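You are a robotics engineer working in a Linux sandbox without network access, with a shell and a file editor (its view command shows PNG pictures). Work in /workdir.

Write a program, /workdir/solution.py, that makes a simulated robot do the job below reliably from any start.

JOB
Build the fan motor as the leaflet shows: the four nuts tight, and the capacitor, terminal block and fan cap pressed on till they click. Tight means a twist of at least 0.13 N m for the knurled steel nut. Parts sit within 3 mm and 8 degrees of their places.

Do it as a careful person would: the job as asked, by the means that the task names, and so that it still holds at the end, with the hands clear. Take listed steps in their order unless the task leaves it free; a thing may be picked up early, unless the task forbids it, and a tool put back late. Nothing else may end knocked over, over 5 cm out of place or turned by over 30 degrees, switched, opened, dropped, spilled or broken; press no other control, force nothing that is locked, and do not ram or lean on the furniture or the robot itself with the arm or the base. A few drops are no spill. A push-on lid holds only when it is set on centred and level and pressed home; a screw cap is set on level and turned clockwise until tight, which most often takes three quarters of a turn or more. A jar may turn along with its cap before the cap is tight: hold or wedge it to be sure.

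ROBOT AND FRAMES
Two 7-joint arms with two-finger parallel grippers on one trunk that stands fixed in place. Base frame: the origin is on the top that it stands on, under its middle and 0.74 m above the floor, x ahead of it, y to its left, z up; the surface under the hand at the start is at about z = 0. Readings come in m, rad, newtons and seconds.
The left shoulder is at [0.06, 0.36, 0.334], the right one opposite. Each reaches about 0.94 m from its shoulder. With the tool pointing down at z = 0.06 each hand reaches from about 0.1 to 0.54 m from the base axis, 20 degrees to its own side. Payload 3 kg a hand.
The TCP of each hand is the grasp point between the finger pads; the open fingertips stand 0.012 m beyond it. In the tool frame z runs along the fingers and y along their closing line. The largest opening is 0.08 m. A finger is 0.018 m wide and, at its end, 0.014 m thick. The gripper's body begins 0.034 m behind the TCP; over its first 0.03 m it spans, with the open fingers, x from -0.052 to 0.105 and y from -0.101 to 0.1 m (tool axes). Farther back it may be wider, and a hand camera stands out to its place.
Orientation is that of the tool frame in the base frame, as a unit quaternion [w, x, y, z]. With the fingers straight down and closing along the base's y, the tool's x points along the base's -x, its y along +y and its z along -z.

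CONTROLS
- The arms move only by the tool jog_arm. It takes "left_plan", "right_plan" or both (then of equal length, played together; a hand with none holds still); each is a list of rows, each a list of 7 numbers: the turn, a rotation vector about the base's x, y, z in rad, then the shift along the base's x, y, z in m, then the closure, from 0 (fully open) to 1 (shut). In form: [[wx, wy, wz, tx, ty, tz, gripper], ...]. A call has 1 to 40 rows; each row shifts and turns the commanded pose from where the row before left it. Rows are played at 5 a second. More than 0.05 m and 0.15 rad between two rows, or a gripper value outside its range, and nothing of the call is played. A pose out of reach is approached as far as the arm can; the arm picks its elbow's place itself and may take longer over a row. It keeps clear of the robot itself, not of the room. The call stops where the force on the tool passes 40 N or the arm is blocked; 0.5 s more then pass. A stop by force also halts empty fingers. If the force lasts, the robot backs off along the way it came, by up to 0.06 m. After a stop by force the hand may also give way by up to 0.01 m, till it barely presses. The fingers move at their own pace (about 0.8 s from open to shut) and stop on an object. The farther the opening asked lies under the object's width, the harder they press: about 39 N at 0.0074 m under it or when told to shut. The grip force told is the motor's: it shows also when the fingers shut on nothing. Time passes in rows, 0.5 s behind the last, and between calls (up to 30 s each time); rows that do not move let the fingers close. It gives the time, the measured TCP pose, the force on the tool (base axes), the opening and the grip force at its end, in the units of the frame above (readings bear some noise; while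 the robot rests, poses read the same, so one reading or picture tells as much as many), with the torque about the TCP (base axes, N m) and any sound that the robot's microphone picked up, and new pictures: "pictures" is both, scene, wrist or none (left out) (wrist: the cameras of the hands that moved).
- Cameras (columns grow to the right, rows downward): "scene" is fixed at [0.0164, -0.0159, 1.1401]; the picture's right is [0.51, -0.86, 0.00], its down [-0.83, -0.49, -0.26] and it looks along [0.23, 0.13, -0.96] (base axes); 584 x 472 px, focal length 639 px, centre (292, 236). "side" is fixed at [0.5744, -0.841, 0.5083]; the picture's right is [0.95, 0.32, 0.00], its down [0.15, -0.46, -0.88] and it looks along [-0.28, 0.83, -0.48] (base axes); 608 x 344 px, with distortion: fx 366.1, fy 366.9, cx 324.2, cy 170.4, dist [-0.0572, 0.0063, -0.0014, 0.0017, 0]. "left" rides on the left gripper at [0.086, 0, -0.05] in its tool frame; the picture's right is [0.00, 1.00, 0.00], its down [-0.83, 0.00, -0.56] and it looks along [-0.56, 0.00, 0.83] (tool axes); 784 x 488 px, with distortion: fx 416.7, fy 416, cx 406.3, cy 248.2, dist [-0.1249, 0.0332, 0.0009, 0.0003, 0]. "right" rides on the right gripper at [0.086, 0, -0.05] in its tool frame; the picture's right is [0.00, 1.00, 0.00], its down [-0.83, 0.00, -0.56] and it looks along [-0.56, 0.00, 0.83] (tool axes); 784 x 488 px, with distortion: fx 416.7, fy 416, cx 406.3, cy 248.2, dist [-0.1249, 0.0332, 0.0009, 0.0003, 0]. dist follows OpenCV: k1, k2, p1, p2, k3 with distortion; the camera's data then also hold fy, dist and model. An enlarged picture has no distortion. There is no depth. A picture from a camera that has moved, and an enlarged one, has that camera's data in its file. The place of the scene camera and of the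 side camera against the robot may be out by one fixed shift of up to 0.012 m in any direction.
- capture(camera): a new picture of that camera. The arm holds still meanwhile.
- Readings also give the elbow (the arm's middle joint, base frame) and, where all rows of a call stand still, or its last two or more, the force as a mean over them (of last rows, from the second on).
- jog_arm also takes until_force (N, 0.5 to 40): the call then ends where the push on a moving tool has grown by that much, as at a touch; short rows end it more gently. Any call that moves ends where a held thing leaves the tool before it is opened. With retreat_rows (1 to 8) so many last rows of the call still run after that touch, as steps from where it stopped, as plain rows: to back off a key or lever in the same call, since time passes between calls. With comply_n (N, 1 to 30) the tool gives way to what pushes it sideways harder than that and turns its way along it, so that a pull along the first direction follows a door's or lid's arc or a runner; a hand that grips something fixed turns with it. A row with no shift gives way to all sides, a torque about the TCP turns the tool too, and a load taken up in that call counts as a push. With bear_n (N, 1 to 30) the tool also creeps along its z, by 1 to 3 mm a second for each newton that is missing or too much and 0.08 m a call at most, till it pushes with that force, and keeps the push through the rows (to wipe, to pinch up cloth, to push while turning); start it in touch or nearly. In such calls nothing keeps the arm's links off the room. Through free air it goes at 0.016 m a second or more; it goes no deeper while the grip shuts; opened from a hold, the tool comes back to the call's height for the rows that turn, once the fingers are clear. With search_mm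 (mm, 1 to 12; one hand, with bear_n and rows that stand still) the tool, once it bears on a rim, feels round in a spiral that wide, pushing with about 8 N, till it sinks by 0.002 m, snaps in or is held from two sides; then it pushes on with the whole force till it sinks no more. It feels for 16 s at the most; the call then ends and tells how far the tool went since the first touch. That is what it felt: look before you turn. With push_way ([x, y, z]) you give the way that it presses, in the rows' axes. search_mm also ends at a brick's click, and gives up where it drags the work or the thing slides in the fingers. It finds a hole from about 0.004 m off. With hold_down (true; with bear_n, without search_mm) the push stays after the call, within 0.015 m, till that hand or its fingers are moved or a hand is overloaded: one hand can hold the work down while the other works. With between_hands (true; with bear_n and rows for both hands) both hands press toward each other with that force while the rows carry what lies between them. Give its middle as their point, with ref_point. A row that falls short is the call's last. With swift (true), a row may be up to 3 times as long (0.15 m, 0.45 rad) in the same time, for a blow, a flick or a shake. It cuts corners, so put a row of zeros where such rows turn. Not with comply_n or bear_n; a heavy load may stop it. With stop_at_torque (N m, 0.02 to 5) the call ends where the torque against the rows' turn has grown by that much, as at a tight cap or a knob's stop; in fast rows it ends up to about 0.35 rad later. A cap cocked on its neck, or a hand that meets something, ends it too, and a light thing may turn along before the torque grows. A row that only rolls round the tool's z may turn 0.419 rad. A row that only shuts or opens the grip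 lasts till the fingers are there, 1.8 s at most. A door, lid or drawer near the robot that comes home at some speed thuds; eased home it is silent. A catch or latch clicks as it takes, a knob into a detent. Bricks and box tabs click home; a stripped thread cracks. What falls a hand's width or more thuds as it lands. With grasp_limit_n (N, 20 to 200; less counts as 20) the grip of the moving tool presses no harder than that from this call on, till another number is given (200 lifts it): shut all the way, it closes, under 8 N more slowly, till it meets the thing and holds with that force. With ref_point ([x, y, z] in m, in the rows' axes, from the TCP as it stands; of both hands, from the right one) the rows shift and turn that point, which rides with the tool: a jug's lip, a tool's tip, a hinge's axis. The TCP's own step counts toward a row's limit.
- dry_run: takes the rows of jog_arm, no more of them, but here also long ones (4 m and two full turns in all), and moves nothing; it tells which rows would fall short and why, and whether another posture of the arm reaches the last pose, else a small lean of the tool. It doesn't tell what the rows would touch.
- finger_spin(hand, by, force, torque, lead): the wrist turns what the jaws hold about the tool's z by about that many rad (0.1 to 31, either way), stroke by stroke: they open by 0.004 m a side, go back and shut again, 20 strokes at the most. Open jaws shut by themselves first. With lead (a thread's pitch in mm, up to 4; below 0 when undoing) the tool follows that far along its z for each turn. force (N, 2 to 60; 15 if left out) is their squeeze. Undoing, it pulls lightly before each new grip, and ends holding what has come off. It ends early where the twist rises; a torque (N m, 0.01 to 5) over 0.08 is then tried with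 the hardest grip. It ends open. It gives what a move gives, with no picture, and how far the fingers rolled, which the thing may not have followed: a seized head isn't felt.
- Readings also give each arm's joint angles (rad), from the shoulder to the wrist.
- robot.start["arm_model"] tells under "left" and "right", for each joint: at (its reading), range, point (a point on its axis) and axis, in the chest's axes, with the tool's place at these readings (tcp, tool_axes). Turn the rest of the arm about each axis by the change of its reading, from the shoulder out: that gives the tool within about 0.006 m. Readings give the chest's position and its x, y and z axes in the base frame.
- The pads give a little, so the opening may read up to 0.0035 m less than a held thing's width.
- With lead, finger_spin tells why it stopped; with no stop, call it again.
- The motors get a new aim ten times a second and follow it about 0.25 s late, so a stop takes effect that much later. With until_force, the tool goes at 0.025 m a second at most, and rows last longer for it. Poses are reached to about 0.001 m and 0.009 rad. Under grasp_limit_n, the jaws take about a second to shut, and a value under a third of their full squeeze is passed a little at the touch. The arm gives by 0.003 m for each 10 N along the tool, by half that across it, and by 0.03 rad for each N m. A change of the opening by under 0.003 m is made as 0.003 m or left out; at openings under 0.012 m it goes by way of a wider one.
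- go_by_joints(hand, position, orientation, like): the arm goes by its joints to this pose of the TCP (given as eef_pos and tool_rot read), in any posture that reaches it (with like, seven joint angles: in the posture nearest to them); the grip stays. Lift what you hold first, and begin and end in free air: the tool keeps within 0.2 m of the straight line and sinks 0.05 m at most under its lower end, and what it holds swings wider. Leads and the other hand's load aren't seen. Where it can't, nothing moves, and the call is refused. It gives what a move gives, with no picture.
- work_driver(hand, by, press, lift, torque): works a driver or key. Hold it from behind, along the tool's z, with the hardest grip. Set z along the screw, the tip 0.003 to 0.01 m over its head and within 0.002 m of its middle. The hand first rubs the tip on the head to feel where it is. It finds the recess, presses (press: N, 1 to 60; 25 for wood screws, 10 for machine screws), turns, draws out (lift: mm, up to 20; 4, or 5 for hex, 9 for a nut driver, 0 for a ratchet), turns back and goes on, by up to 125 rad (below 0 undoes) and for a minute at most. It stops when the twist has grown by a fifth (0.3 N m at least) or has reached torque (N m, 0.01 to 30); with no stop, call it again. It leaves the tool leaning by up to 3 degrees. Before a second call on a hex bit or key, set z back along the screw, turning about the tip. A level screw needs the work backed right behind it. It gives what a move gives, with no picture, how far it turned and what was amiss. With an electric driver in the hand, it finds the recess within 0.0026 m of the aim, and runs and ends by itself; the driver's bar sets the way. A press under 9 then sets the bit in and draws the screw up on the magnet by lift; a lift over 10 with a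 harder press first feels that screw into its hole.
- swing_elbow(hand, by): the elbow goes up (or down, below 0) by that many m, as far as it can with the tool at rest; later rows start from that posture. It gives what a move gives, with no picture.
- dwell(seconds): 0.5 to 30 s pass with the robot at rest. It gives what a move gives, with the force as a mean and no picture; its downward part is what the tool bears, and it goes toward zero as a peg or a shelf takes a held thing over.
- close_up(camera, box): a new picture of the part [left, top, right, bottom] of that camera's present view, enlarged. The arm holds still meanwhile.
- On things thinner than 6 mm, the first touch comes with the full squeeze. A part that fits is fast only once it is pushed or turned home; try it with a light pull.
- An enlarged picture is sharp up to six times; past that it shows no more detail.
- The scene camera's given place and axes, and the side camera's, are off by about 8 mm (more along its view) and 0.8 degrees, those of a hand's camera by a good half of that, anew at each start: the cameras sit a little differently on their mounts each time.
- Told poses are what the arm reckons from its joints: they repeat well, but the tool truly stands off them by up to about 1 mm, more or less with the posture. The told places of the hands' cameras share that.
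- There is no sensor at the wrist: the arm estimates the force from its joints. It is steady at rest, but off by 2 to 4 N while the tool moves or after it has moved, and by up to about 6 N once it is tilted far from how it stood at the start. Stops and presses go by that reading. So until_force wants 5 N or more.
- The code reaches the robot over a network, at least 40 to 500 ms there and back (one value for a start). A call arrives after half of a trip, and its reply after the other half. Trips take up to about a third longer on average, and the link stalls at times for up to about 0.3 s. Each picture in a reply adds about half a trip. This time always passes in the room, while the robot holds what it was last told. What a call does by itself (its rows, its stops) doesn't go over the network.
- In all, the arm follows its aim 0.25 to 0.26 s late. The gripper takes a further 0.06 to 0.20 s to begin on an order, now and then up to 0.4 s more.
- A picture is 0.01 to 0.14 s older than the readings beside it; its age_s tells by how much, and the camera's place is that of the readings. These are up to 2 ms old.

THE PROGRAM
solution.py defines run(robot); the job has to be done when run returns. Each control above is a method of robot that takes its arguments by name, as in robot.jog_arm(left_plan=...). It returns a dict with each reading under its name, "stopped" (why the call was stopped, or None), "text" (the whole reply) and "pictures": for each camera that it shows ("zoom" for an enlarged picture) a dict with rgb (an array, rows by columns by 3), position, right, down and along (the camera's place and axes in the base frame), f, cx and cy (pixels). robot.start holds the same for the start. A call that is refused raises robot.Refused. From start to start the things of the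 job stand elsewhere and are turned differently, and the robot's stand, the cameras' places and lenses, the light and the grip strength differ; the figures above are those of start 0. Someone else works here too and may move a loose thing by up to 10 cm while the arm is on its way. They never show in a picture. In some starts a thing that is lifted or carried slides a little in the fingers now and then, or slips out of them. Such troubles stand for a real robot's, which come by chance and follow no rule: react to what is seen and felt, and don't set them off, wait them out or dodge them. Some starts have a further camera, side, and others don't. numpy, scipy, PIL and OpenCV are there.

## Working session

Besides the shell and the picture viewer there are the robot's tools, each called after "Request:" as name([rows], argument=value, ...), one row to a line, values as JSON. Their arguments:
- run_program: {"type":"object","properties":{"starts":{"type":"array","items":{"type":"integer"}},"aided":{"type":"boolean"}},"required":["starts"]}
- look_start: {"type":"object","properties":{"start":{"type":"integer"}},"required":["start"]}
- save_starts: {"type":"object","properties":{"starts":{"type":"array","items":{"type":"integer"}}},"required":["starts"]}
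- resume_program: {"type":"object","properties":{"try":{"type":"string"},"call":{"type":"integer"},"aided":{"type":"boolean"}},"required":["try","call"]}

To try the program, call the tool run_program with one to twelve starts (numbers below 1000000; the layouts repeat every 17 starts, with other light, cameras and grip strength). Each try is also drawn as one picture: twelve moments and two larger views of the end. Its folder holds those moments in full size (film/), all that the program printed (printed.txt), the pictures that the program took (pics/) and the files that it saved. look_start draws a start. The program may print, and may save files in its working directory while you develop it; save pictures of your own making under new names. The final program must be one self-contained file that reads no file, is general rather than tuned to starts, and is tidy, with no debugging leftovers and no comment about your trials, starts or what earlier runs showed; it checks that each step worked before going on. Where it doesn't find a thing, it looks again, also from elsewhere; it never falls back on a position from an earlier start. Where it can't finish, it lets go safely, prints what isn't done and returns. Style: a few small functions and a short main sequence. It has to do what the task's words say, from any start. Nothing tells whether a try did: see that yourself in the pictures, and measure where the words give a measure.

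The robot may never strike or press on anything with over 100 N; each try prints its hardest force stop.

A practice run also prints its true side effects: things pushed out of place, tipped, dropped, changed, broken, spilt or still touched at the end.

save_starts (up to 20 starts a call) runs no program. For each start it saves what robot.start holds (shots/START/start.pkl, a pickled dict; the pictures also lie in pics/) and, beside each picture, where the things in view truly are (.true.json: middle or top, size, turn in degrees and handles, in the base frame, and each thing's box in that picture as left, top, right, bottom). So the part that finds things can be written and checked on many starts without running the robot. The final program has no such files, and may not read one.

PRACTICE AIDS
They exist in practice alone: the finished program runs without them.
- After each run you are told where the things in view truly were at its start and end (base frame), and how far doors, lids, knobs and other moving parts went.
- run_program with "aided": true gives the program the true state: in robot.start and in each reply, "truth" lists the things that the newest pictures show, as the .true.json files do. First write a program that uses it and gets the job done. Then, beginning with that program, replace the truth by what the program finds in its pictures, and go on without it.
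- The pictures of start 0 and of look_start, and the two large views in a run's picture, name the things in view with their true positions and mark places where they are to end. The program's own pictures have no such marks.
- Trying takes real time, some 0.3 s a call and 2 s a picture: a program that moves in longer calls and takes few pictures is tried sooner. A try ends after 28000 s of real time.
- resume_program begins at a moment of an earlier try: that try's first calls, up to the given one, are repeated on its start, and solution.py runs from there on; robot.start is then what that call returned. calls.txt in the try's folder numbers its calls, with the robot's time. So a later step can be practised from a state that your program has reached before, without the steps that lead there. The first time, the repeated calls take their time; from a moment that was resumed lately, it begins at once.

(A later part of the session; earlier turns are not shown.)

```bash
cd /workdir && sed -n 420,470p src/h_work.py && cat src/f_cell.py src/g_find.py
```

```text
# ---------------------------------------------------------------- the job

@dataclass(eq=False)
class Step:
    name: str
    place: tuple               # of the part's bottom on the base
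    entry: float               # how far over the hand's stop the part is still free
    finish: object = let_go
    short: float = 0           # how far short of the place the hand stops
    slack: float = 1.5         # how much higher it may stop, the finish doing the rest
    yaw: float = 0

    @property
    def seat(self):
        return shift(*self.place) @ spin(z=self.yaw)


STEPS = [
    Step("bearing", (*AXIS, 17), 7.5, short=8.5),
    Step("stator", (*AXIS, 18), 20),
    Step("rotor", (*AXIS, 15), 48),
    *[Step("sleeve", (*stud, 12), 70) for stud in STUDS],
    Step("shield", (*AXIS, 68), 50, yaw=np.pi / 4),
    Step("bearing", (*AXIS, 79), 35.5, short=3.5),
    *[Step("nut", (*stud, 73), 5, screw, short=5) for stud in STUDS],
    Step("block", (*HEADER, 14.8), 8, press, slack=5),
    Step("capacitor", (*SOCKET, 12), 12.5, press, slack=9),
    Step("fan", (*AXIS, 94), 25),
    Step("cap", (*AXIS, 109.5), 9, press, slack=4),
]


def run(robot):
    cell = Cell(robot)
    try:
        survey(cell)
        for step in STEPS:
            build(cell, step)
        print("The fan motor is built.")
    except (Trouble, robot.Refused) as trouble:
        print(f"Stopped: {trouble}. Not fitted: {', '.join(step.name for step in STEPS if step not in cell.done)}.")
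    stand_clear(cell)

# ---------------------------------------------------------------- the work place

class Part:
    def __init__(self, name, frame):
        self.name, self.kind, self.shape, self.frame = name, KINDS[name], KINDS[name].shape, frame
        self.built = name == "base"
        self.in_hand, self.upward, self.attempts = None, UP, 0

    @property
    def middle(self):
        return apply(self.frame, self.shape.middle)

    @property
    def cloud(self):
        return apply(self.frame, self.shape.cloud)

    def face(self, direction):
        """Of the part's own directions in which it has a face or its round side, the nearest one."""
        if abs(direction[2]) > 0.7:
            return np.sign(direction[2]) * UP
        across = direction * [1, 1, 0]
        if self.name == "block":
            across *= abs(across) == abs(across).max()
        return across / norm(across)

    def stand(self, upward):
        """Takes it that one of the part's own directions points straight up."""
        self.frame = about(self.middle, swing(self.frame[:3, :3] @ upward, UP)) @ self.frame


def unfold(robot):
    """Brings both hands in front of their shoulders, clear of the shelf."""
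    plans = {}
    for side, shoulder in SHOULDER.items():
        step = np.array([350, shoulder[1], 250]) / 1000 - robot.start[f"{side}_eef_pos"]
        plans[f"{side}_plan"] = [[0, 0, 0, *map(float, step / 14), 0]] * 14 + [[0] * 7] * 3
    return robot.jog_arm(**plans, pictures="wrist")


class Cell:
    """The robot and what is known about the things round it."""

    def __init__(self, robot):
        self.robot, self.room, self.unseen = robot, room_cloud(), Box((0, 650), (-650, 700), (110, 110)).cloud(15)
        self.parts, self.lost, self.mistaken, self.flat, self.done = [], [], [], [], []
        reply = unfold(robot)
        self.arms, self.at_work = [Arm(self, side, reply) for side in SHOULDER], None

    def named(self, name):
        return [part for part in self.parts if part.name == name]

    @property
    def base(self):
        return self.named("base")[0]

    def standing(self, but=None):
        return [part for part in self.parts if part is not but and part.in_hand is None]

    def obstacles(self, but=None):
        return np.vstack([self.room, self.unseen] + [part.cloud for part in self.standing(but)])

    def call_on(self, arm):
        """Gives the table to one arm."""
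        if self.at_work is not arm:
            arm.other.rest()
            self.at_work = arm

    def arms_for(self, place):
        return sorted(self.arms, key=lambda arm: abs(norm((place - SHOULDER[arm.side])[:2]) - 430))

    def lose(self, part):
        self.lost.append(part)
        if not part.built:
            self.parts.remove(part)

    def move_base(self, frame):
        change = frame @ inv(self.base.frame)
        for part in self.parts:
            if part.built:
                part.frame = change @ part.frame


def look(arm, centre, radius):
    """An enlarged picture of what lies within a radius of a point."""
    lens, cell = arm.lens, arm.cell
    seen = apply(inv(arm.tool @ arm.told_mount @ arm.mount_error), centre)
    corners = seen + [[-1.6 * radius, -radius, 0], [1.6 * radius, radius, 0]]
    corners[:, :2] = np.clip(corners[:, :2] / seen[2], -1.2, 1.2) * seen[2]
    matrix = np.array([[lens["f"], 0, lens["cx"]], [0, lens["fy"], lens["cy"]], [0, 0, 1]])
    pixels = cv2.projectPoints(corners, np.zeros(3), np.zeros(3), matrix, np.array(lens["dist"]))[0].reshape(2, 2)
    size = np.array(lens["rgb"].shape[1::-1])
    half = np.clip((pixels[1] - pixels[0]) / 2, size / 12, size / 2)
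    middle = np.clip(pixels.mean(axis=0), half, size - half)
    data = cell.robot.close_up(camera=arm.side, box=[int(v) for v in (*middle - half, *middle + half)])["pictures"]["zoom"]
    arm.tool = camera_pose(data) @ inv(arm.told_mount)
    screens = [(arm.tool, fingers(arm.gap))] + [(part.frame, part.shape.solids) for part in cell.standing()
                                                if norm(part.middle - centre) < radius + 120]
    if arm.load:
        screens.append((arm.tool @ arm.load.in_hand, arm.load.shape.solids))
    return Picture(data, arm, screens)


def view_pose(arm, centre, yaw, pitch, distance):
    turned = spin(z=yaw) @ spin(y=pitch) @ DOWN
    return shift(*centre - apply(turned @ arm.told_mount, [0, 0, distance])) @ turned


def view(arm, centre, radius=500, distance=350, yaw=0.0, pitch=0.6, aside=0.0):
    """A list of one picture of a point from about the given side, or an empty one if the arm cannot get there."""
    bearing, mirror = np.arctan2(*(centre - SHOULDER[arm.side])[1::-1]), SENSE[arm.side][0]
    changes = itertools.product((0, -0.4, 0.4), (0, 0.15, -0.15, 0.3, -0.3), (0, 30, -30), (0, -50, 50, -100, 100))
    try:
        arm.cell.call_on(arm)
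        arm.reach([(2 * abs(turn) + 3 * abs(tip) + abs(back) / 60 + abs(step) / 40,
                    [view_pose(arm, centre, bearing + mirror * (yaw + turn), pitch + tip, distance + back)
                     @ shift(y=mirror * (aside + step))]) for turn, tip, back, step in changes])
    except Trouble:
        return []
    return [look(arm, centre, radius)]


def rough_mount(arm, pictures, back):
    """Shifts the camera and the base till they agree, the camera being set back so far: (score, mount error, base)."""
    arm.mount_error, frame, shape = shift(z=-back), arm.cell.base.frame, arm.cell.base.shape
    for reach in (25, 15, 8):
        scores, frames = zip(*[picture.match(shape, frame, reach) for picture in pictures])
        steps = [(found - frame)[:3, 3] for found in frames]
        askew = np.mean([step @ picture.camera[:3, :3] for step, picture in zip(steps, pictures)], axis=0)
        arm.mount_error = arm.mount_error @ shift(*-askew)
        steps = [step - picture.camera[:3, :3] @ askew for step, picture in zip(steps, pictures)]
        frame = shift(*np.mean(steps, axis=0)[:2]) @ frame
    return sum(scores), arm.mount_error, level(frame, 0)


def calibrate(arm):
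    """Finds how the camera sits on the hand from several views of the base."""
    base, pictures = arm.cell.base, []
    for yaw, pitch, aside in ((0, 0.6, 100), (0, 0.6, -100), (-0.9, 0, 0), (1.1, 0, 0), (3.0, 0, 0)):
        pictures += view(arm, base.middle - 15 * UP, 80, 250, yaw, pitch, aside)
    trials = [rough_mount(arm, pictures, back) for back in range(-24, 25, 6) if len(pictures) >= 3]
    for _, arm.mount_error, frame in sorted(trials, key=lambda trial: -trial[0])[:3]:
        frame, _ = fit(base.shape, frame, pictures, (3, 3, 1, 0.003, 0.003, 0.02), (16, 12, 8, 5, 3, 2, 2),
                       (4, 4, 6, 0.012, 0.012, 0.012))
        if min(fit(base.shape, frame, [picture], (0.1,) * 3 + (0.001,) * 3, (2,))[1] for picture in pictures) > 0.55:
            arm.cell.move_base(frame)
            arm.calibrated = True
            return
    arm.mount_error = np.eye(4)


# ---------------------------------------------------------------- finding the parts

# The side from which the camera looks, and the places that the left arm shows it; mirrored for the right arm.
TOURS = [(0, [(430, 60), (430, 400), (200, 440), (190, 110)]), (0.9, [(520, 380), (330, 500), (90, 500), (130, 60), (340, 0)]),
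         (-0.9, [(430, 60), (480, 450), (250, 330), (150, 160)])]


def seeds(picture):
    """(strength, pixel) of the places at which edges run in many directions, as they do on small things."""
    field = picture.field(2) * norm(picture.field(2), axis=2, keepdims=True)
    mix = cv2.GaussianBlur(norm(field, axis=2), (0, 0), 3) - norm(cv2.GaussianBlur(field, (0, 0), 3), axis=2)
    peaks = (mix == cv2.dilate(mix, np.ones((11, 11)))) & (mix > 0.25)
    return zip(mix[peaks], 2.0 * np.argwhere(peaks)[:, ::-1])


def unexplained(cell, pictures):
    """(picture, pixel) of the seeds on the table that no known thing accounts for, the strongest first."""
    known, found = cKDTree(np.vstack([cell.room] + [part.cloud for part in cell.standing()])), []
    for picture in pictures:
        for strength, pixel in seeds(picture):
            ray = np.linspace(picture.place(pixel, 3), picture.place(pixel, 200), 70)
            if (picture.shows(pixel, 12) and -40 < ray[0, 0] < 700 and abs(ray[0, 1]) < 720
                    and picture.unscreened(ray[0] + ring(2, 0)[:, :3]).all()
                    and known.query(ray, distance_upper_bound=6)[0].min() > 6):
                found.append((strength, picture, pixel))
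    return [seed[1:] for seed in sorted(found, key=lambda seed: -seed[0])]


def tint(picture, pixels):
    red, green, blue = picture.sample(pixels[None])[0].T
    return np.array([np.mean(0.72 * red > np.maximum(green, blue)), np.mean(0.8 * green > np.maximum(red, blue))])


def likeness(picture, kind, frame):
    """How much the picture looks like a part in a pose, in outline and colour."""
    score = picture.match(kind.shape, frame, 1)[0] * min(picture.clear_share(kind.shape, frame) / 0.6, 1)
    colours = tint(picture, picture.pixels(apply(frame, kind.shape.cloud[::3])))
    return score - 0.5 * max(norm(colours - kind.tint) - 0.15, 0)


def rests(kind, tips, anchor):
    """Poses in which a part may rest on the table or on a mat, with its anchor over the origin."""
    frames = []
    for tip in tips:
        symmetry = kind.symmetry if abs(tip[2, 2]) > 0.5 else 1
        count = int(1.1 * kind.shape.radius + 20)
        frames += [turn @ tip @ shift(*-anchor) for turn in yaws(count)[:count // symmetry + 1 if symmetry else 1]]
    return [shift(z=3 - apply(frame, kind.shape.hull)[:, 2].min()) @ frame for frame in frames]


def cross_check(picture, pictures, kind, frame):
    """Fits a pose seen in one picture to all that show the place, and tells how well the best two bear it out."""
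    middle = apply(frame, kind.shape.middle)
    views = [other for other in pictures if other is not picture and other.arm.calibrated and other.faces(middle)
             and other.unscreened(middle[None]).all()] + [picture]
    frame, _ = fit(kind.shape, frame, views, (4, 4, 4, 0.06, 0.06, 0.06), (5, 3, 2, 2))
    scores = sorted(likeness(other, kind, frame) for other in views)
    lowest = apply(frame, kind.shape.hull)[:, 2].min()
    return np.mean(([scores[0] - 0.2] + scores)[-2:]) - max(-4 - lowest, lowest - 17, 0) / 30, frame


def distinct(found, shape):
    """Of (score, pose) finds the best one at each place, the best first."""
    kept = []
    for score, frame in sorted(found, key=lambda find: -find[0]):
        if all(norm(apply(frame - other, shape.middle)) > 14 for _, other in kept):
            kept.append((score, frame))
    return kept


def candidates(cell, name, pictures, tips, wanted):
    """(score, pose) of what look like parts of a kind that are not known yet, the likeliest first."""
    kind, found = KINDS[name], []
    tried = [place for mistaken, place in cell.mistaken if mistaken == name]
    anchor = np.array([*AXIS, 20.0]) if name == "base" else kind.shape.middle
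    frames, reach = rests(kind, tips, anchor), np.clip(0.8 * kind.shape.radius, 10, 26)
    for picture, pixel in unexplained(cell, pictures):
        place = picture.place(pixel, apply(frames[0], anchor)[2])
        colours = tint(picture, pixel + ring(5, 0)[:, :2])
        if any(norm(place - other) < 10 for other in tried) or (np.subtract(kind.tint, colours) > 0.75).any():
            continue
        tried.append(place)
        starts = [shift(*picture.place(pixel, apply(frame, anchor)[2])[:2]) @ frame for frame in frames]
        (score, frame), start = max(((picture.match(kind.shape, start, reach), start) for start in starts),
                                    key=lambda trial: trial[0][0])
        seen = apply(frame, anchor)
        for raised in (0, 10) if score > 0.27 else ():
            place = picture.place(picture.pixels(seen)[0], apply(start, anchor)[2] + raised)
            found = distinct(found + [cross_check(picture, pictures, kind, shift(*place - seen) @ frame)], kind.shape)
        if sum(score > (0.55 if kind.shape.radius > 55 else 0.75) for score, _ in found) >= wanted:
            break
    return [find for find in found if find[0] > 0.35]


def variants(part):
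    """A part's pose, and the same tipped, turned and, where it lies, end for end."""
    turns = [spin(*tilt * np.array([np.cos(a), np.sin(a)])) for tilt in (0.2, 0.45) for a in np.arange(8) * np.pi / 4]
    turns += [spin(z=yaw) for yaw in (0, 0.1, -0.1, 0.2, -0.2)]
    if abs(part.frame[2, 2]) < 0.7:
        turns += [spin(z=np.pi) @ turn for turn in turns]
    return [about(part.middle, turn) @ part.frame for turn in turns]


def recognise(part, picture):
    """Finds a part in an enlarged picture of its place, and tells whether it is there."""
    frame, _ = locate(part.shape, variants(part), [picture], 12, (3, 3, 3, 0.06, 0.06, 0.08))
    if likeness(picture, part.kind, frame) < 0.35:
        return False
    part.frame = frame
    return True


def confirmed(cell, part):
    """Whether a closer look bears a doubtful find out."""
    for arm in cell.arms_for(part.middle):
        for picture in view(arm, part.middle, part.shape.radius + 15, 270, pitch=0.15):
            if recognise(part, picture):
                return True
            cell.mistaken.append((part.name, part.middle))
            return False
    return False


def missing(cell):
    return [name for name, kind in KINDS.items() if len(cell.named(name)) < kind.count]


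def add_parts(cell, names, pictures):
    """Adds the parts that the pictures show: first those that rest in the usual way, then any."""
    for usual, name in itertools.product((True, False), names):
        kind = KINDS[name]
        wanted, tips = kind.count - len(cell.named(name)), kind.tips[:1] if usual else kind.tips[1:]
        for score, frame in candidates(cell, name, pictures, tips, wanted)[:wanted + 1] if wanted and tips else ():
            part = Part(name, frame)
            if name in missing(cell) and (score > 0.62 or part.built or confirmed(cell, part)):
                cell.parts.append(part)
                for picture in pictures:
                    picture.screens.append((part.frame, kind.shape.solids))


def find_leaflet(pictures):
    frames = [shift(x, y, 6) @ spin(z=yaw) @ spin(y=np.radians(-60))
              for x in range(450, 551, 25) for y in range(-150, 151, 25) for yaw in (-0.03, 0, 0.03)]
    score, frame = max((picture.match(LEAFLET, frame, 16) for picture in pictures for frame in frames
                        if picture.faces(frame[:3, 3], 100)), key=lambda trial: trial[0], default=(0, None))
    return frame if score > 0.45 else None


def flat_spots(pictures):
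    """Places in front of the robot round which some picture shows no edge at all."""
    disc = np.vstack([ring(radius, 0)[:, :3] for radius in range(2, 40, 3)])
    spots = []
    for place in itertools.product(range(130, 461, 15), range(-330, 331, 15), [3]):
        for picture in pictures:
            pixels = picture.pixels(disc + place) if picture.faces(place, 50) else None
            if pixels is not None and picture.shows(pixels).all():
                columns, rows = (pixels / 2).astype(int).T
                if norm(picture.field(2)[rows, columns], axis=1).max() < 0.7:
                    spots.append(place)
                    break
    return np.reshape(spots, (-1, 3))


def tour(cell, yaw, places):
    """Pictures of the whole table."""
    return [picture for arm in sorted(cell.arms, key=lambda arm: arm is not cell.at_work) for x, y in places
            for picture in view(arm, np.array([x, -SENSE[arm.side][0] * y, 0.0]), yaw=yaw)]


def calibrate_on_base(cell, pictures):
    """Finds the base and calibrates both cameras on it; forgets the base again if that fails."""
    add_parts(cell, ["base"], pictures)
    for arm in sorted(cell.arms, key=lambda arm: arm is not cell.at_work):
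        if cell.parts and not arm.calibrated:
            calibrate(arm)
            if not arm.calibrated:
                cell.parts.clear()


def survey(cell):
    """Tours the table till the leaflet, the base and all parts are found."""
    pictures = []
    for yaw, places in TOURS:
        latest = tour(cell, yaw, places)
        pictures += latest
        if not cell.parts:
            cell.room = room_cloud(find_leaflet(pictures))
            calibrate_on_base(cell, latest)
        if cell.parts:
            add_parts(cell, missing(cell), pictures)
        if set(missing(cell)) <= {"stand"}:
            cell.flat, cell.unseen = flat_spots(pictures), np.zeros((0, 3))
            return
    raise Trouble(f"not found: {', '.join(missing(cell))}")


def find_base_again(cell, picture):
    base = cell.base
    frames = [about(apply(base.frame, (*AXIS, 0)), spin(z=yaw)) @ level(base.frame, 0) for yaw in spaced(-0.8, 0.8, 0.04)]
    frame, _ = locate(base.shape, frames, [picture], 120, (5, 5, 0.5, 0.003, 0.003, 0.03))
    if picture.match(base.shape, frame, 1)[0] < 0.4:
        return False
    middle = apply(frame, base.shape.middle)
    cell.move_base(shift(*picture.place(picture.pixels(middle)[0], base.middle[2]) - middle) @ frame)
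    return True


def find_again(cell, part):
    """Looks for a thing that has gone from its place: first round that place, then all over the table."""
    place, pictures = part.middle * [1, 1, 0], []
    arms = [cell.at_work] if cell.at_work.load else cell.arms_for(place)
    nearby = (view(arm, place, yaw=yaw) for arm in arms for yaw in (0, 0.9, -0.9))
    for latest in itertools.chain(nearby, (tour(cell, *way) for way in TOURS if not cell.at_work.load)):
        pictures += latest
        if part.built:
            if any(find_base_again(cell, picture) for picture in latest):
                return
        elif latest:
            add_parts(cell, [part.name], pictures)
            if part.name not in missing(cell):
                return
    raise Trouble(f"the {part.name} was not found again")
```

```bash
cd /workdir && cat src/d_see.py src/e_parts.py; cat tmp/dev.py; cat mk.sh
```

```text
# ---------------------------------------------------------------- seeing

def ring(radius, z, at=(0, 0)):
    """Points along a level circle, each with its direction."""
    a = spaced(0, 2 * np.pi, np.clip(1.5 / radius, 0.13, 0.4))[1:]
    return np.c_[at[0] + radius * np.cos(a), at[1] + radius * np.sin(a), z + 0 * a, -np.sin(a), np.cos(a), 0 * a]


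def line(start, end):
    way = np.subtract(end, start)
    share = np.linspace(0.1, 0.9, int(np.clip(norm(way) / 1.5, 3, 14)))[:, None]
    return np.c_[start + share * way, 0 * share + way / norm(way)]


def polygon(corners):
    return np.vstack([line(a, b) for a, b in zip(corners, np.roll(corners, -1, axis=0))])


def rectangle(x, y, z):
    return polygon([(x[0], y[0], z), (x[1], y[0], z), (x[1], y[1], z), (x[0], y[1], z)])


def carried(matrix, edges):
    return np.c_[apply(matrix, edges[:, :3]), edges[:, 3:] @ matrix[:3, :3].T]


class Shape:
    """A thing's solids, its sharp edges, and the round solids whose outlines show."""

    def __init__(self, solids, edges, barrels=(), sweep=()):
        self.solids, self.edges, self.barrels = solids, np.vstack(edges), barrels
        self.cloud, self.hull = cloud_of([*solids, *sweep], 4), cloud_of([*solids, *sweep], 25)
        self.height = self.cloud[:, 2].max()
        self.middle = np.array([0, 0, self.height / 2])
        self.radius = norm(self.cloud - self.middle, axis=1).max()

    def edges_from(self, eye):
        edges = [self.edges]
        for barrel in self.barrels:
            way = eye[:2] - barrel.at
            for side in (1, -1) * int(norm(way) > 1.5 * barrel.outer):
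                a = np.arctan2(way[1], way[0]) + side * np.arccos(barrel.outer / norm(way))
                edges.append(line(*[(*barrel.at + barrel.outer * np.array([np.cos(a), np.sin(a)]), z) for z in barrel.z]))
        edges = np.vstack(edges)
        return edges[~hidden(self.solids, edges[:, :3], eye)]


def hidden(solids, points, eye):
    return np.any([solid.hides(points, eye) for solid in solids], axis=0)


class Picture:
    """An undistorted picture; screens are the (pose, solids) of what may stand in the way."""

    def __init__(self, data, arm, screens):
        self.rgb = cv2.GaussianBlur(data["rgb"].astype(np.float32), (0, 0), 0.7)
        self.focal, self.centre = data["f"], np.array([data["cx"], data["cy"]])
        self.size = np.array(self.rgb.shape[1::-1])
        self.told, self.arm, self.screens, self.fields = camera_pose(data), arm, screens, {}

    @property
    def camera(self):
        return self.told @ self.arm.mount_error

    def project(self, in_camera):
        return in_camera[:, :2] / in_camera[:, 2:] * self.focal + self.centre

    def pixels(self, points):
        return self.project(apply(inv(self.camera), np.atleast_2d(points)))

    def shows(self, pixels, border=3):
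        return ((pixels > border) & (pixels < self.size - 1 - border)).all(axis=-1)

    def faces(self, point, border=10):
        ahead = apply(inv(self.camera), point)[2] > 60
        return ahead and self.shows(self.pixels(point), border)[0]

    def place(self, pixel, z):
        """The point at height z that a pixel shows."""
        eye, way = self.camera[:3, 3], self.camera[:3, :3] @ [*(pixel - self.centre) / self.focal, 1]
        return eye + way * (z - eye[2]) / way[2]

    def unscreened(self, points, own_solids=None):
        eye = self.camera[:3, 3]
        free = np.ones(len(points), bool)
        for frame, solids in self.screens:
            if solids is not own_solids:
                free &= ~hidden(solids, apply(inv(frame), points), apply(inv(frame), eye))
        return free

    def clear_share(self, shape, frame):
        """The share of a shape that is in the picture and not behind other things."""
        points = apply(frame, shape.cloud[::3])
        return np.mean(self.unscreened(points, shape.solids) & self.shows(self.pixels(points)))

    def outline(self, shape, frame):
        """The visible edge points of a shape, their pixels and the edges' normals there."""
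        edges = shape.edges_from(apply(inv(frame), self.camera[:3, 3]))
        placed = carried(frame, edges)
        pixels = self.pixels(placed[:, :3])
        along = self.pixels(placed[:, :3] + 0.1 * placed[:, 3:]) - pixels
        normals = along[:, ::-1] * [1, -1] / (norm(along, axis=1, keepdims=True) + 1e-9)
        keep = self.unscreened(placed[:, :3], shape.solids)
        return edges[keep, :3], pixels[keep], normals[keep]

    def sample(self, pixels):
        pixels = pixels.astype(np.float32)
        return cv2.remap(self.rgb, pixels[..., 0], pixels[..., 1], cv2.INTER_CUBIC, borderMode=cv2.BORDER_REPLICATE)

    def field(self, shrink):
        """The edges of the shrunken picture as vectors of length up to 1 at twice their normals' angle."""
        if shrink not in self.fields:
            small = cv2.GaussianBlur(self.rgb, (0, 0), 0.6 * shrink)[::shrink, ::shrink]
            down, right = np.gradient(small, axis=(0, 1))
            xx, yy, xy = (right ** 2).sum(axis=2), (down ** 2).sum(axis=2), (right * down).sum(axis=2)
            self.fields[shrink] = np.dstack([xx - yy, 2 * xy]) / (xx + yy + 25)[..., None]
        return self.fields[shrink]

    def match(self, shape, frame, reach):
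        """How well a shape's outline fits when it is shifted across the view by up to reach, and where it fits best."""
        middle = apply(inv(self.camera) @ frame, shape.middle)
        _, pixels, normals = self.outline(shape, frame)
        if len(pixels) < 12 or middle[2] < 40:
            return 0.0, frame
        scale = self.focal / middle[2]
        shrink = int(max(1, round(scale * np.clip(shape.radius / 40, 0.3, 1.2))))
        pixels, span = np.round(pixels / shrink).astype(int), int(np.ceil(reach * scale / shrink))
        corner, field = pixels.min(axis=0), self.field(shrink)
        size = pixels.max(axis=0) - corner + 1
        if size.max() > 2 * max(field.shape):
            return 0.0, frame
        pattern = np.zeros((*size[::-1], 2), np.float32)
        np.add.at(pattern, tuple((pixels - corner).T[::-1]), np.c_[normals ** 2 @ [1, -1], 2 * normals.prod(axis=1)])
        window = cv2.warpAffine(field, np.c_[np.eye(2), span - corner], tuple(map(int, size + 2 * span)), flags=0)
        scores = cv2.GaussianBlur(cv2.matchTemplate(window, pattern, cv2.TM_CCORR), (0, 0), 0.5) / len(pixels)
        step = (np.array(np.unravel_index(scores.argmax(), scores.shape)[::-1]) - span) * shrink / scale
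        return float(scores.max()), shift(*self.camera[:3, :2] @ step) @ frame

    def nearest_edges(self, pixels, normals, reach):
        """For each pixel the best edge within reach along its normal, and how far to trust that."""
        offsets = spaced(-np.ceil(reach) - 1, np.ceil(reach) + 1, 0.5)
        across = pixels[:, None] + offsets[:, None] * normals[:, None]
        profile = sum(self.sample(across + k * (normals[:, ::-1] * [1, -1])[:, None]) for k in (-1.5, 0, 1.5)) / 3
        slope = norm(profile[:, 2:] - profile[:, :-2], axis=2)
        peaks = (slope[:, 1:-1] >= slope[:, 2:]) & (slope[:, 1:-1] > slope[:, :-2])
        merit = peaks * np.sqrt(slope[:, 1:-1]) * np.exp(-0.5 * (offsets[2:-2] / (0.6 * reach)) ** 2)
        best = merit.argmax(axis=1)
        before, peak, after = (slope[np.arange(len(best)), best + k] for k in range(3))
        offset = offsets[best + 2] + 0.25 * (before - after) / np.minimum(before - 2 * peak + after, -1e-6)
        trust = (merit.max(axis=1) > 0) * self.shows(pixels) * np.clip((peak - 2) / 8, 0, 1)
        return pixels + normals * np.where(trust > 0, offset, 0)[:, None], trust


def fit(shape, frame, pictures, doubt, reaches=(8, 5, 3, 2, 2), mount_doubt=None):
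    """The pose at which a shape's edges lie best on those in the pictures, and the share found in the last picture.

    doubt tells how far the given pose may be out along and about its own axes (mm, rad). With mount_doubt, the
    camera's mount is corrected too.
    """
    arm, middle = pictures[0].arm, shift(*shape.middle)
    scale, mount = np.r_[doubt, mount_doubt or ()], arm.mount_error

    def moved(x):
        x = x * scale
        if mount_doubt:
            arm.mount_error = mount @ pose(x[6:9], x[9:])
        return frame @ middle @ pose(x[:3], x[3:6]) @ inv(middle)

    def misses(x, matches):
        placed = moved(x)
        return np.concatenate([((picture.pixels(apply(placed, points)) - found) * normals).sum(axis=1)
                               for picture, points, normals, found, _ in matches])

    x = np.zeros(len(scale))
    for reach in reaches:
        placed = moved(x)
        outlines = [(picture, *picture.outline(shape, placed)) for picture in pictures]
        matches = [(picture, points, normals, *picture.nearest_edges(pixels, normals, reach))
                   for picture, points, pixels, normals in outlines if len(points)]
        if not matches or matches[-1][0] is not pictures[-1]:
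            return frame, 0.0
        trust = np.concatenate([match[-1] for match in matches])
        miss = misses(x, matches)
        rates = np.stack([misses(x + step, matches) - miss for step in np.eye(len(x)) * 1e-3], axis=1) / 1e-3
        step = np.zeros(len(x))
        for _ in range(5):
            weight = trust / (1 + ((miss + rates @ step) / (0.3 * reach)) ** 2) / reach ** 2
            step = -np.linalg.solve(rates.T * weight @ rates + np.eye(len(x)), rates.T @ (weight * miss) + x)
        x = x + step
    picture, _, _, found, trust = matches[-1]
    return moved(x), float(trust @ (abs(misses(x, matches[-1:])) < 1.5) / max(picture.shows(found).sum(), 30))


def locate(shape, frames, pictures, reach, doubt):
    """Searches the last picture round some likely poses of a shape, and fits the best of them to all pictures."""
    frame = max((pictures[-1].match(shape, frame, reach) for frame in frames), key=lambda found: found[0])[1]
    scale = pictures[-1].focal / norm(apply(frame, shape.middle) - pictures[-1].camera[:3, 3])
    return fit(shape, frame, pictures, doubt, np.maximum(scale * np.array([1.2, 0.8, 0.5, 0.3, 0.2, 0.1]), 2))


# ---------------------------------------------------------------- the parts

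def rings(*sizes, at=(0, 0)):
    return np.vstack([ring(radius, z, at) for radius, z in sizes])


def repeated(edges, count):
    return np.vstack([carried(spin(z=2 * np.pi * k / count), edges) for k in range(count)])


def base_shape():
    studs = [Tube((12, 79), 2.5, at=stud) for stud in STUDS]
    solids = [Box((-89.6, 89.6), (-51.7, 51.7), (0, 11)), Tube((12, 32), 32.7, 29.1, AXIS), Tube((12, 28), 29, 26, AXIS),
              Tube((12, 22), 14.6, 11.8, AXIS), Tube((12, 23.6), 15.9, 13.6, SOCKET),
              Box((48, 76), (-36, -20), (12, 14.8)), Box((53.3, 70.7), (-30.8, -25.2), (15, 22))]
    edges = [rectangle((-89.6, 89.6), (-51.7, 51.7), 10.9), rectangle((-58, -12), (-48.9, -39.9), 12.2),
             rectangle((48, 76), (-36, -20), 14.8), rectangle((53.3, 70.7), (-30.8, -25.2), 22),
             rings((15.9, 23.6), (13.6, 23.6), at=SOCKET),
             rings((14.55, 21.9), (11.85, 21.9), (5.05, 16.8), (32.7, 31.9), (29.1, 31.9), at=AXIS)]
    return Shape(solids + studs + [Tube((79, 82), 1.5, at=stud) for stud in STUDS], edges, studs)


def shield_shape():
    ends = [(48.08, 0), (0, 48.08), (-48.08, 0), (0, -48.08)]
    solids = [Tube((0, 11), 15, 5.4), Tube((11, 17), 14.9, 11.6), Box((-42, 42), (-5, 5), (0, 5)),
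              Box((-5, 5), (-42, 42), (0, 5))] + [Tube((0, 5), 7.3, 3.3, end) for end in ends]
    arm = [line((14, 7.5, 5), (42, 4.9, 5)), line((14, -7.5, 5), (42, -4.9, 5)), rings((7.3, 4.9), (3.4, 4.9), at=ends[0])]
    return Shape(solids, [repeated(np.vstack(arm), 4), rings((14.8, 17), (11.8, 17), (5.4, 9.7))])


def fan_shape():
    corners = [(10.6, -4.8, 3.3), (38.2, -16.6, 3.3), (44.3, -11.9, 3.3), (45.8, 0, 6.8), (44.3, 11.9, 10.3),
               (38.2, 16.6, 10.3), (10.6, 4.8, 10.3)]
    blade = np.vstack([line(a, b) for a, b in zip(corners, corners[1:])])
    hub = Tube((0, 16), 11, 3.1)
    return Shape([hub], [repeated(blade, 5), rings((10.9, 15.9), (3.1, 16), (10.9, 0.1), (3.1, 0))], [hub],
                 sweep=[Tube((3, 11), 45, 11)])


def block_shape():
    x, y = (-13.2, 13.2), (-7.4, 7.4)
    edges = [rectangle(x, y, z) for z in (0, 9, 19.8)] + [line((a, b, 0), (a, b, 20)) for a in x for b in y]
    edges += [ring(2.4, 20, (a, 0)) for a in (-8, 0, 8)] + [rectangle((-9.2, 9.2), (-3.3, 3.3), 0)]
    return Shape([Box(x, y, (0, 19.9))], edges)


def leaflet_shape():
    rows = [line((x, y, 0), (x, y + 100, 0)) for x in (0, 94) for y in (-200, -100, 0, 100)]
    columns = [line((x, y, 0), (x + 87, y, 0)) for x in (7, 94) for y in (-210, -40, 121, 210)]
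    return Shape([Box((0, 300), (-210, 210), (-4, 0))], rows + columns + 2 * [rectangle((12, 79), (-180, -61), 0)])


def turned_shape(barrels, sizes, others=()):
    return Shape([*barrels, *others], [rings(*sizes)], barrels)


AXIS, SOCKET, HEADER = (-35, 0), (62, 24), (62, -28)
STUDS = [(AXIS[0] + x, y) for x, y in ((-34, -34), (34, 34), (-34, 34), (34, -34))]
LEAFLET = leaflet_shape()
STAND = turned_shape([], [(18.3, 24), (15.7, 24), (4.3, 9)], [Tube((0, 25), 18.3, 15.7), Tube((0, 6), 25)])
BEARING = turned_shape([Tube((0, 7), 11, 4.3)], [(r, z) for r in (4.7, 6.2, 9.4, 10.55) for z in (0, 7)])
STATOR = turned_shape([Tube((10, 36.4), 28.9, 15.9)],
                      [(28.8, 36.15), (15.9, 36.3), (28.8, 10.3), (15.1, 10.9), (25.4, 40.2), (17.1, 40.8)],
                      [Tube((0, 10), 24, 18.5), Tube((36.5, 46), 24, 18.5)])
ROTOR = turned_shape([Tube((14.2, 38.7), 14.7), Tube((42, 78.9), 3.9), Tube((78.9, 102), 3), Tube((0, 11), 3.9)],
                     [(13.45, 41.85), (14.7, 38.6), (14.65, 14.1), (3.87, 78.7), (2.1, 103), (13.4, 11)],
                     [Tube((11, 41.75), 13.4), Tube((102, 103), 2)])
SLEEVE = turned_shape([Tube((0.6, 55.4), 6, 2.8)], [(6, 55.4), (2.7, 55.1), (6, 0.5), (2.7, 0.9)],
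                      [Tube((0, 56), 5, 3.8)])
NUT = turned_shape([Tube((4.3, 12.6), 9, 3)], [(8.5, 12.9), (2.85, 12.5), (9, 4.3), (6.3, 0), (2.85, 0.3)],
                   [Tube((0, 13), 6, 3.2)])
CAP = turned_shape([Tube((0, 12), 8)], [(8, 11.9), (6, 13.9), (8.1, 0.4), (3.1, 0)], [Tube((12, 14), 6)])
CAPACITOR = turned_shape([Tube((1, 45), 12.5)], [(12.55, 25.6), (12.55, 35.6), (12.5, 0.6), (11.9, 45.7), (10.6, 48.7)],
                         [Tube((0, 49), 11)])
UPRIGHT, LYING, INVERTED = np.eye(4), spin(y=np.pi / 2), spin(y=np.pi)


@dataclass(eq=False)
class Kind:
    shape: Shape
    tips: tuple                # the ways it can rest, the usual one first
    grip: float = 0            # height of the tool point when it is held upright
    count: int = 1
    symmetry: int = 0          # how often it looks the same in a turn; 0 if it is round
    facings: tuple = tuple(yaws(24))   # the ways the hand may face on it
    tint: tuple = (0, 0)       # the shares of it that look red and green


ANY_WAY = (UPRIGHT, LYING, INVERTED)
# In the order in which they are looked for: the hardest to mistake first.
KINDS = {
    "base": Kind(base_shape(), (UPRIGHT,), symmetry=1),
    "fan": Kind(fan_shape(), (UPRIGHT, INVERTED), 23, symmetry=5),
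    "shield": Kind(shield_shape(), (UPRIGHT, INVERTED), 19, symmetry=4, facings=yaws(4, np.pi / 4)),
    "bearing": Kind(BEARING, (UPRIGHT, LYING), 15.5, count=2, tint=(0.35, 0)),
    "stator": Kind(STATOR, (UPRIGHT, LYING), 38, tint=(0.25, 0)),
    "sleeve": Kind(SLEEVE, (UPRIGHT, LYING), 56, count=4),
    "stand": Kind(STAND, (UPRIGHT,)),
    "cap": Kind(CAP, ANY_WAY, 18, tint=(0.9, 0)),
    "block": Kind(block_shape(), (LYING @ spin(z=np.pi / 2), *ANY_WAY), 22, symmetry=2, facings=yaws(2), tint=(0, 0.9)),
    "nut": Kind(NUT, ANY_WAY, 17.5, count=4),
    "capacitor": Kind(CAPACITOR, (LYING, UPRIGHT, INVERTED), 46),
    "rotor": Kind(ROTOR, (UPRIGHT, LYING), 75),
}


# ================================================================ dev layer
import pickle,time,sys,traceback
np.set_printoptions(precision=2,suppress=True,linewidth=200)
def vec(M): return np.r_[M[:3,3],turn_of(M)*1000]
SPY=[]; LOG=[]; SUMMARY=[]; OVERLAYS=True
def log(*a):
    if not LOG: LOG.append(open('log.txt','w'))
    print(f'[{SPY[0].n} {SPY[0].time:.0f}s cpu{time.process_time():.0f} w{time.time()-SPY[0].t0:.0f}]' if SPY else '',*[round(float(x),2) if isinstance(x,(float,np.floating)) else x for x in a],file=LOG[0],flush=True)
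class Spy:
    def __init__(s,robot): s.robot=robot; s.start=robot.start; s.Refused=robot.Refused; s.n=0; s.time=0; s.last={}; s.truth=[]; s.t0=time.time(); SPY[:]=[s]
    def __getattr__(s,name):
        def call(**k):
            s.n+=1
            try: r=getattr(s.robot,name)(**k)
            except s.Refused as e: log('   > REFUSED',name,str(e)[:200]); raise
            s.time=r.get('time_s',s.time); s.truth=r.get('truth') or []
            if name!='close_up':
                s.last=r; opts={a:b for a,b in k.items() if a in('until_force','bear_n','search_mm','by','force','torque')}
                for l in r['text'].split('\n'):
                    if l and not l.startswith(('time_s','left_','right_','chest','stops so','left joints allow','right joints allow','pictures','head','hardest')): log('   >',name,opts or '',l[:330].split('the force on the tool changed')[0])
            return r
        return call
def overlay(p,items,name=''):
    if not OVERLAYS: return
    im=np.ascontiguousarray(p.rgb.clip(0,255).astype(np.uint8))
    for shape,frame in items:
        for u in p.outline(shape,frame)[1]:
            if abs(u).max()<5000: cv2.circle(im,tuple((u*16).astype(int)),16,(255,255,0),-1,cv2.LINE_AA,4)
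    cv2.imwrite(f'o{SPY[0].n:03d}{name}.jpg',im[...,::-1],[1,80])
def name_of(shape): return next((n for n,k in KINDS.items() if k.shape is shape),'?')
def after(name,hook=None,before=None):
    f=globals()[name]
    def g(*a,**k):
        token=before(*a,**k) if before else None
        r=f(*a,**k)
        if hook: hook(r,token,*a,**k)
        return r
    globals()[name]=g
def force(arm): return np.array(SPY[0].last.get(arm.side+'_wrist_force',[0,0,0]))
def true_error(n,middle):
    try:
        T=SPY[0].truth; T=T.get('things',[]) if isinstance(T,dict) else T
        c=[(np.array(t['centre'])*1000,t.get('tilt')) for t in T if 'centre' in t and t['name'].split()[-1].startswith(n[:4])]
        c,tilt=min(c,key=lambda c:norm(c[0]-middle)); return f'ERR{(middle-c).round(1)}t{tilt}'
    except Exception: return ''
def h_locate(r,t,shape,frames,pictures,reach,doubt):
    p=pictures[-1]; n=name_of(shape); who=sys._getframe(2).f_code.co_name; near=nearest(frames,r[0]) if len(frames)<2 else None
    log('  see',who,n,'fit',r[1],'like',likeness(p,KINDS[n],r[0]),'clear',p.clear_share(shape,r[0]),vec(r[0]),*(['d',(apply(r[0]-near,shape.middle))] if near is not None else []),true_error(n,apply(r[0],shape.middle)))
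    overlay(p,[(shape,r[0])],'_'+n)
after('locate',h_locate)
def h_load(r,t,arm): log('  held',arm.load.name,'gap',arm.gap,vec(inv(DOWN)@t),'change',vec(arm.load.in_hand@inv(t)))
after('check_load',h_load,lambda arm:arm.load.in_hand.copy())
after('close_on',lambda r,t,arm,part: log('  gripped',part.name,arm.gap,'want',width_at(part,part.in_hand),'N',SPY[0].last.get(arm.side+'_grasp_force'),force(arm)))
after('pick',before=lambda arm,part,path: log('PICK',arm.side,part.name,part.middle,'top',path[0][:3,3],'tool',vec(path[2]),arm.joints))
after('set_down',lambda r,t,arm: log('  set down',t.middle,t.frame[2,:3]),lambda arm:(log('SET',arm.side),arm.load)[1])
after('install',before=lambda arm,step: log('INSTALL',arm.side,step.name,step.place))
after('lower',lambda r,t,arm,step,tool: log('  lowered',(arm.tool-tool)[:3,3],force(arm),arm.joints,repr(arm.heard)))
after('let_go',lambda r,t,arm,step,play=4: log('  let go',arm.gap,force(arm),repr(arm.heard)))
for s_ in STEPS:
    if s_.finish.__name__=='let_go': s_.finish=let_go
after('calibrate',lambda r,t,arm: log('CAL',arm.side,arm.calibrated,vec(arm.mount_error),vec(arm.cell.base.frame)))
after('candidates',lambda r,t,cell,name,*a: log('  cand',name,*[f'{s:.2f}@{apply(f,KINDS[name].shape.middle).round()}' for s,f in r[:6]]))
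after('find_again',before=lambda cell,part: log('FIND',part.name,part.middle))
after('find_leaflet',lambda r,t,p: log('leaflet',None if r is None else vec(r)))
after('mend',before=lambda arm,part,h:(log('MEND',part.name,h),SUMMARY.append(f'{SPY[0].n}: mend {part.name} {h:.1f}')))
after('view',lambda r,t,arm,centre,*a,**k: r or log('  no view',arm.side,centre))
_fit=fit
def proud(arm,part,_proud=proud):
    global fit
    seen=[]
    def fit(*a): r=_fit(*a); seen.append((r[1],r[0],a[2][0])); return r
    try: h=_proud(arm,part)
    finally: fit=_fit
    s,f,p=max(seen,key=lambda x:x[0]); log('  proud',part.name,h,'fit',s,'like',likeness(p,part.kind,f),'clear',p.clear_share(part.shape,f),vec(inv(part.frame)@f),true_error(part.name,part.middle)); overlay(p,[(part.shape,f)],'_built_'+part.name)
    return h
def _trouble(self,*a):
    Exception.__init__(self,*a); log('TROUBLE',*a,'in',*[f.name for f in traceback.extract_stack()[-6:-1] if f.name!='g'])
    if not isinstance(self,OutOfReach): SUMMARY.append(f'{SPY[0].n}: {str(a[0])[:60]}')
Trouble.__init__=_trouble
def _cmd(self,control,_c=Arm.command,**k):
    r=_c(self,control,**k)
    if 'bear_n' in k or control=='finger_spin' or ('until_force' in k and r['stopped']): log('     at',self.tool[:3,3],force(self),r.get(self.side+'_moment'),'gap',self.gap)
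    return r
Arm.command=_cmd
def save_state(cell,step):
    st=dict(parts=[(p.name,p.frame,p.built) for p in cell.parts],room=cell.room.astype(np.float32),flat=cell.flat,done=len(cell.done),at_work=cell.at_work.side,
            arms={a.side:(a.told_mount,a.mount_error,a.parked) for a in cell.arms})
    if cell.done: st['room']=None
    pickle.dump(st,open(f'state{SPY[0].n:03d}_{len(cell.done)}{step.name}.pkl','wb')); log('STEP',len(cell.done),step.name)
after('build',before=save_state)
RESUME=None
def resumed(robot):
    import glob,os
    global unfold
    st=pickle.load(open(RESUME,'rb')); SPY[0].n=int(RESUME.split('state')[-1][:3])
    def unfold(r): return r.jog_arm(left_plan=[[0]*7],right_plan=[[0]*7],pictures='wrist')
    cell=_Cell(robot); cell.room=pickle.load(open(glob.glob(os.path.dirname(RESUME)+'/state*_0bearing.pkl')[0],'rb'))['room'].astype(float)
    cell.flat,cell.unseen,cell.done=st['flat'],np.zeros((0,3)),STEPS[:st['done']]
    for k,f,b in st['parts']: p=Part(k,f); p.built=b; cell.parts.append(p)
    for a in cell.arms:
        a.told_mount,a.mount_error,a.parked=st['arms'][a.side]; a.calibrated=True
        if a.side==st['at_work']: cell.at_work=a
    return cell
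_run,_Cell=run,Cell
def run(robot):
    global Cell,survey,build
    if RESUME:
        Cell=resumed; survey=lambda cell:None; b=build; build=lambda cell,step: step in cell.done or b(cell,step)
    try: _run(Spy(robot))
    except Exception: log(traceback.format_exc()); print(traceback.format_exc()[-700:])
    print('calls',SPY[0].n,'cpu',round(time.process_time()),'|','; '.join(SUMMARY)[:900])
#!/bin/bash
# dev build: sources + dev helpers + given experiment
cd /workdir; cat src/*.py tmp/dev.py "$@" > solution.py; python3 -m py_compile solution.py
```

```bash
cd /workdir/runs && ls; ls 026_start23 | head -20; awk -F'[][ ]' '$2>=196 && $2<=250' 026_start23/log.txt | cut -c1-230 | head -70
```

```text
002_start6
003_start6
004_start6
005_start2
005_start7
005_start9
006_start6
007_start2
008_start2
009_start2
010_start0
010_start1
010_start12
010_start13
010_start15
010_start3
010_start4
010_start5
010_start7
010_start9
011_start2
012_start2
013_start2
014_start2
015_start2
016_start2
017_start2
018_start2
019_start2
020_start2
021_start2
022_start2
023_start2
024_start2
025_start2
026_start17
026_start19
026_start22
026_start23
026_start24
026_start25
026_start27
026_start28
calls.txt
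film
film.png
log.txt
o058_stator.jpg
o060_sleeve.jpg
o065_bearing.jpg
o067_bearing.jpg
o069_bearing.jpg
o079_bearing.jpg
o080_base.jpg
o082_bearing.jpg
o083_base.jpg
o087_built_bearing.jpg
o090_stator.jpg
o092_stator.jpg
o094_stator.jpg
o099_stator.jpg
o100_base.jpg
o102_stator.jpg
[196 422s cpu136 w1053]   see refine sleeve fit 0.74 like 0.72 clear 1.0 [ 203.85  420.62    6.01    0.06    1.47 -100.01] d [ 0.01 -0.04  1.27] ERR[-0.1  0.6  0. ]t0
[198 425s cpu136 w1060]   see refine sleeve fit 0.75 like 0.63 clear 1.0 [ 204.07  420.48    7.09   -1.1     0.93 -100.  ] d [ 0.21 -0.11  1.08] ERR[0.1 0.5 1.1]t0
[199 427s cpu136 w1063]   gripped sleeve 11.1 want 11.74 N 25.3 [ 2.8 -0.7 -0.3]
[201 430s cpu138 w1074] INSTALL right sleeve (-1, -34, 12)
[210 445s cpu139 w1111]   see check_load sleeve fit 0.32 like 0.59 clear 0.87 [  216.79    49.64   151.99     3.98   -25.35 -1836.17] d [ 1.26 -1.22  0.12] ERR[ 1.3 -0.9  1. ]t0
[210 445s cpu139 w1111]   see check_load sleeve fit 0.32 like 0.59 clear 0.87 [  216.79    49.64   151.99     3.98   -25.35 -1836.17] ERR[ 1.3 -0.9  1. ]t0
[210 445s cpu139 w1111] TROUBLE the sleeve is not seen in the hand in advance install check_load
[210 445s cpu141 w1112] INSTALL right sleeve (-1, -34, 12)
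[212 449s cpu142 w1121]   see check_load sleeve fit 0.32 like 0.61 clear 0.89 [  216.53    50.11   152.11     0.88   -13.69 -1836.99] d [ 1.06 -1.03  0.15] ERR[ 1.3 -0.6  1.1]t0
[212 449s cpu142 w1121]   see check_load sleeve fit 0.32 like 0.61 clear 0.89 [  216.53    50.11   152.11     0.88   -13.69 -1836.99] ERR[ 1.3 -0.6  1.1]t0
[212 449s cpu142 w1121] TROUBLE the sleeve is not seen in the hand in advance install check_load
[212 449s cpu143 w1122] INSTALL right sleeve (-1, -34, 12)
[214 452s cpu145 w1129]   see check_load sleeve fit 0.32 like 0.62 clear 0.91 [  216.43    50.29   152.11     1.31   -10.47 -1837.  ] d [ 0.99 -0.92  0.15] ERR[ 1.2 -0.5  1.1]t0
[214 452s cpu145 w1130]   see check_load sleeve fit 0.32 like 0.62 clear 0.91 [  216.43    50.29   152.11     1.31   -10.47 -1837.  ] ERR[ 1.2 -0.5  1.1]t0
[214 452s cpu145 w1130] TROUBLE the sleeve is not seen in the hand in advance install check_load
[214 452s cpu145 w1130] SET right
[220 462s cpu146 w1146]   see check_load sleeve fit 0.35 like 0.63 clear 0.92 [ 307.66  -90.74   50.48   12.82    9.2  1569.88] d [-1.09  0.63 -0.02] ERR[-0.9  1.2  0.5]t0
[220 462s cpu146 w1147]   see check_load sleeve fit 0.35 like 0.63 clear 0.92 [ 307.66  -90.74   50.48   12.82    9.2  1569.88] ERR[-0.9  1.2  0.5]t0
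[220 462s cpu146 w1147]   held sleeve gap 11.1 [  40.31   -0.    -42.17 -209.32 -780.22  495.78] change [-0.13  0.86 -0.08 -9.27  5.02 -9.52]
[222 466s cpu146 w1152]    > jog_arm {'until_force': 6} stopped in row 8 (right hand): 
[222 466s cpu146 w1152]      at [309.8 -90.3  64.7] [ 2.5 -1.5  1. ] [0.19, 0.29, -0.12] gap 11.1
[225 471s cpu146 w1156]   set down [307.68 -91.45  34.37] [0. 0. 1.]
[227 479s cpu151 w1170] PICK right sleeve [307.68 -91.45  34.37] top [307.68 -91.45 210.  ] tool [  307.68   -91.45    62.37  1203.8  -2901.8     -0.  ] [ 0.8  -0.35  0.03  2.8   0.02  0.69  0.02]
[228 479s cpu152 w1172]   see recognise sleeve fit 0.92 like 0.85 clear 1.0 [ 309.06  -91.89    5.7    -3.14    1.78 1671.88] ERR[ 0.   0.2 -0.3]t0
[230 481s cpu152 w1176]   see refine sleeve fit 0.91 like 0.86 clear 1.0 [ 308.64  -91.81    7.12   -1.21   -4.85 1671.9 ] d [-0.49 -0.07  1.42] ERR[-0.5  0.1  1.1]t0
[232 485s cpu152 w1181]   see refine sleeve fit 0.93 like 0.82 clear 1.0 [ 308.72  -91.56    6.55   -1.92   -1.72 1671.91] d [ 0.12  0.31 -0.57] ERR[-0.3  0.4  0.6]t0
[233 486s cpu152 w1184]   gripped sleeve 11.1 want 11.86 N 24.7 [1.1 0.  1.1]
[235 490s cpu152 w1191] INSTALL right sleeve (-1, -34, 12)
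[237 495s cpu153 w1206]   see check_load sleeve fit 0.71 like 0.76 clear 0.99 [  255.8     91.42   153.76    16.75    -2.39 -1831.31] d [-0.13 -0.35  0.24] ERR[-0.6  0.2  0.8]t0
[237 495s cpu153 w1206]   held sleeve gap 11.1 [  0.31   0.   -57.07  -0.8   -1.92 787.24] change [ 0.    0.18 -0.    0.    0.    0.  ]
[238 495s cpu153 w1208]   see check_base base fit 0.86 like 0.65 clear 0.61 [  289.52    90.05     0.19     0.15    -0.37 -1569.8 ] d [ 0.12 -0.03  0.19] ERR[-0.5  0.1  0.2]t0
[240 498s cpu153 w1214]   see check_load sleeve fit 0.65 like 0.7 clear 0.99 [  254.93    89.77    90.38    20.97    -0.36 -1831.17] d [-0.44 -0.35 -0.04] ERR[-0.5 -0.5  0.4]t0
[240 498s cpu153 w1214]   held sleeve gap 11.1 [  0.31   0.18 -57.07  -0.8   -1.92 787.24] change [ 0.   -0.03 -0.    0.    0.    0.  ]
[241 498s cpu154 w1216]   see check_base base fit 0.87 like 0.63 clear 0.58 [  289.49    90.08     0.33     0.34    -0.75 -1569.61] d [-0.06  0.04  0.33] ERR[-0.5  0.1  0.3]t0
[242 507s cpu154 w1237]   lowered [ 0.66  0.51 -0.38] [ 0.3 -1.9  2.9] [ 1.15  0.35  0.01  2.42 -0.01  0.37 -2.5 ] ''
[243 509s cpu154 w1241]   let go 15.2 [ 0.8 -1.1 -0.8] ''
[245 510s cpu154 w1246]   proud sleeve -0.32 fit 0.84 like 0.73 clear 0.74 [ 0.04 -0.21 -0.42 -5.07 -5.11 -0.  ] ERR[-0.5  0.   0.3]t0
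[246 513s cpu154 w1249] STEP 7 shield
[248 521s cpu155 w1260] PICK right shield [410.3  -34.92  12.78] top [410.89 -18.65 210.  ] tool [  410.35   -33.68    23.21    27.2  -3130.75   184.84] [ 0.89  0.04 -0.1   2.34 -0.1   0.85  0.85]
[249 521s cpu156 w1262]   see recognise shield fit 0.92 like 0.77 clear 1.0 [ 410.3   -35.39    6.68 -125.79   47.7   801.07] ERR[-0.7  0.7  1.1]t7
```

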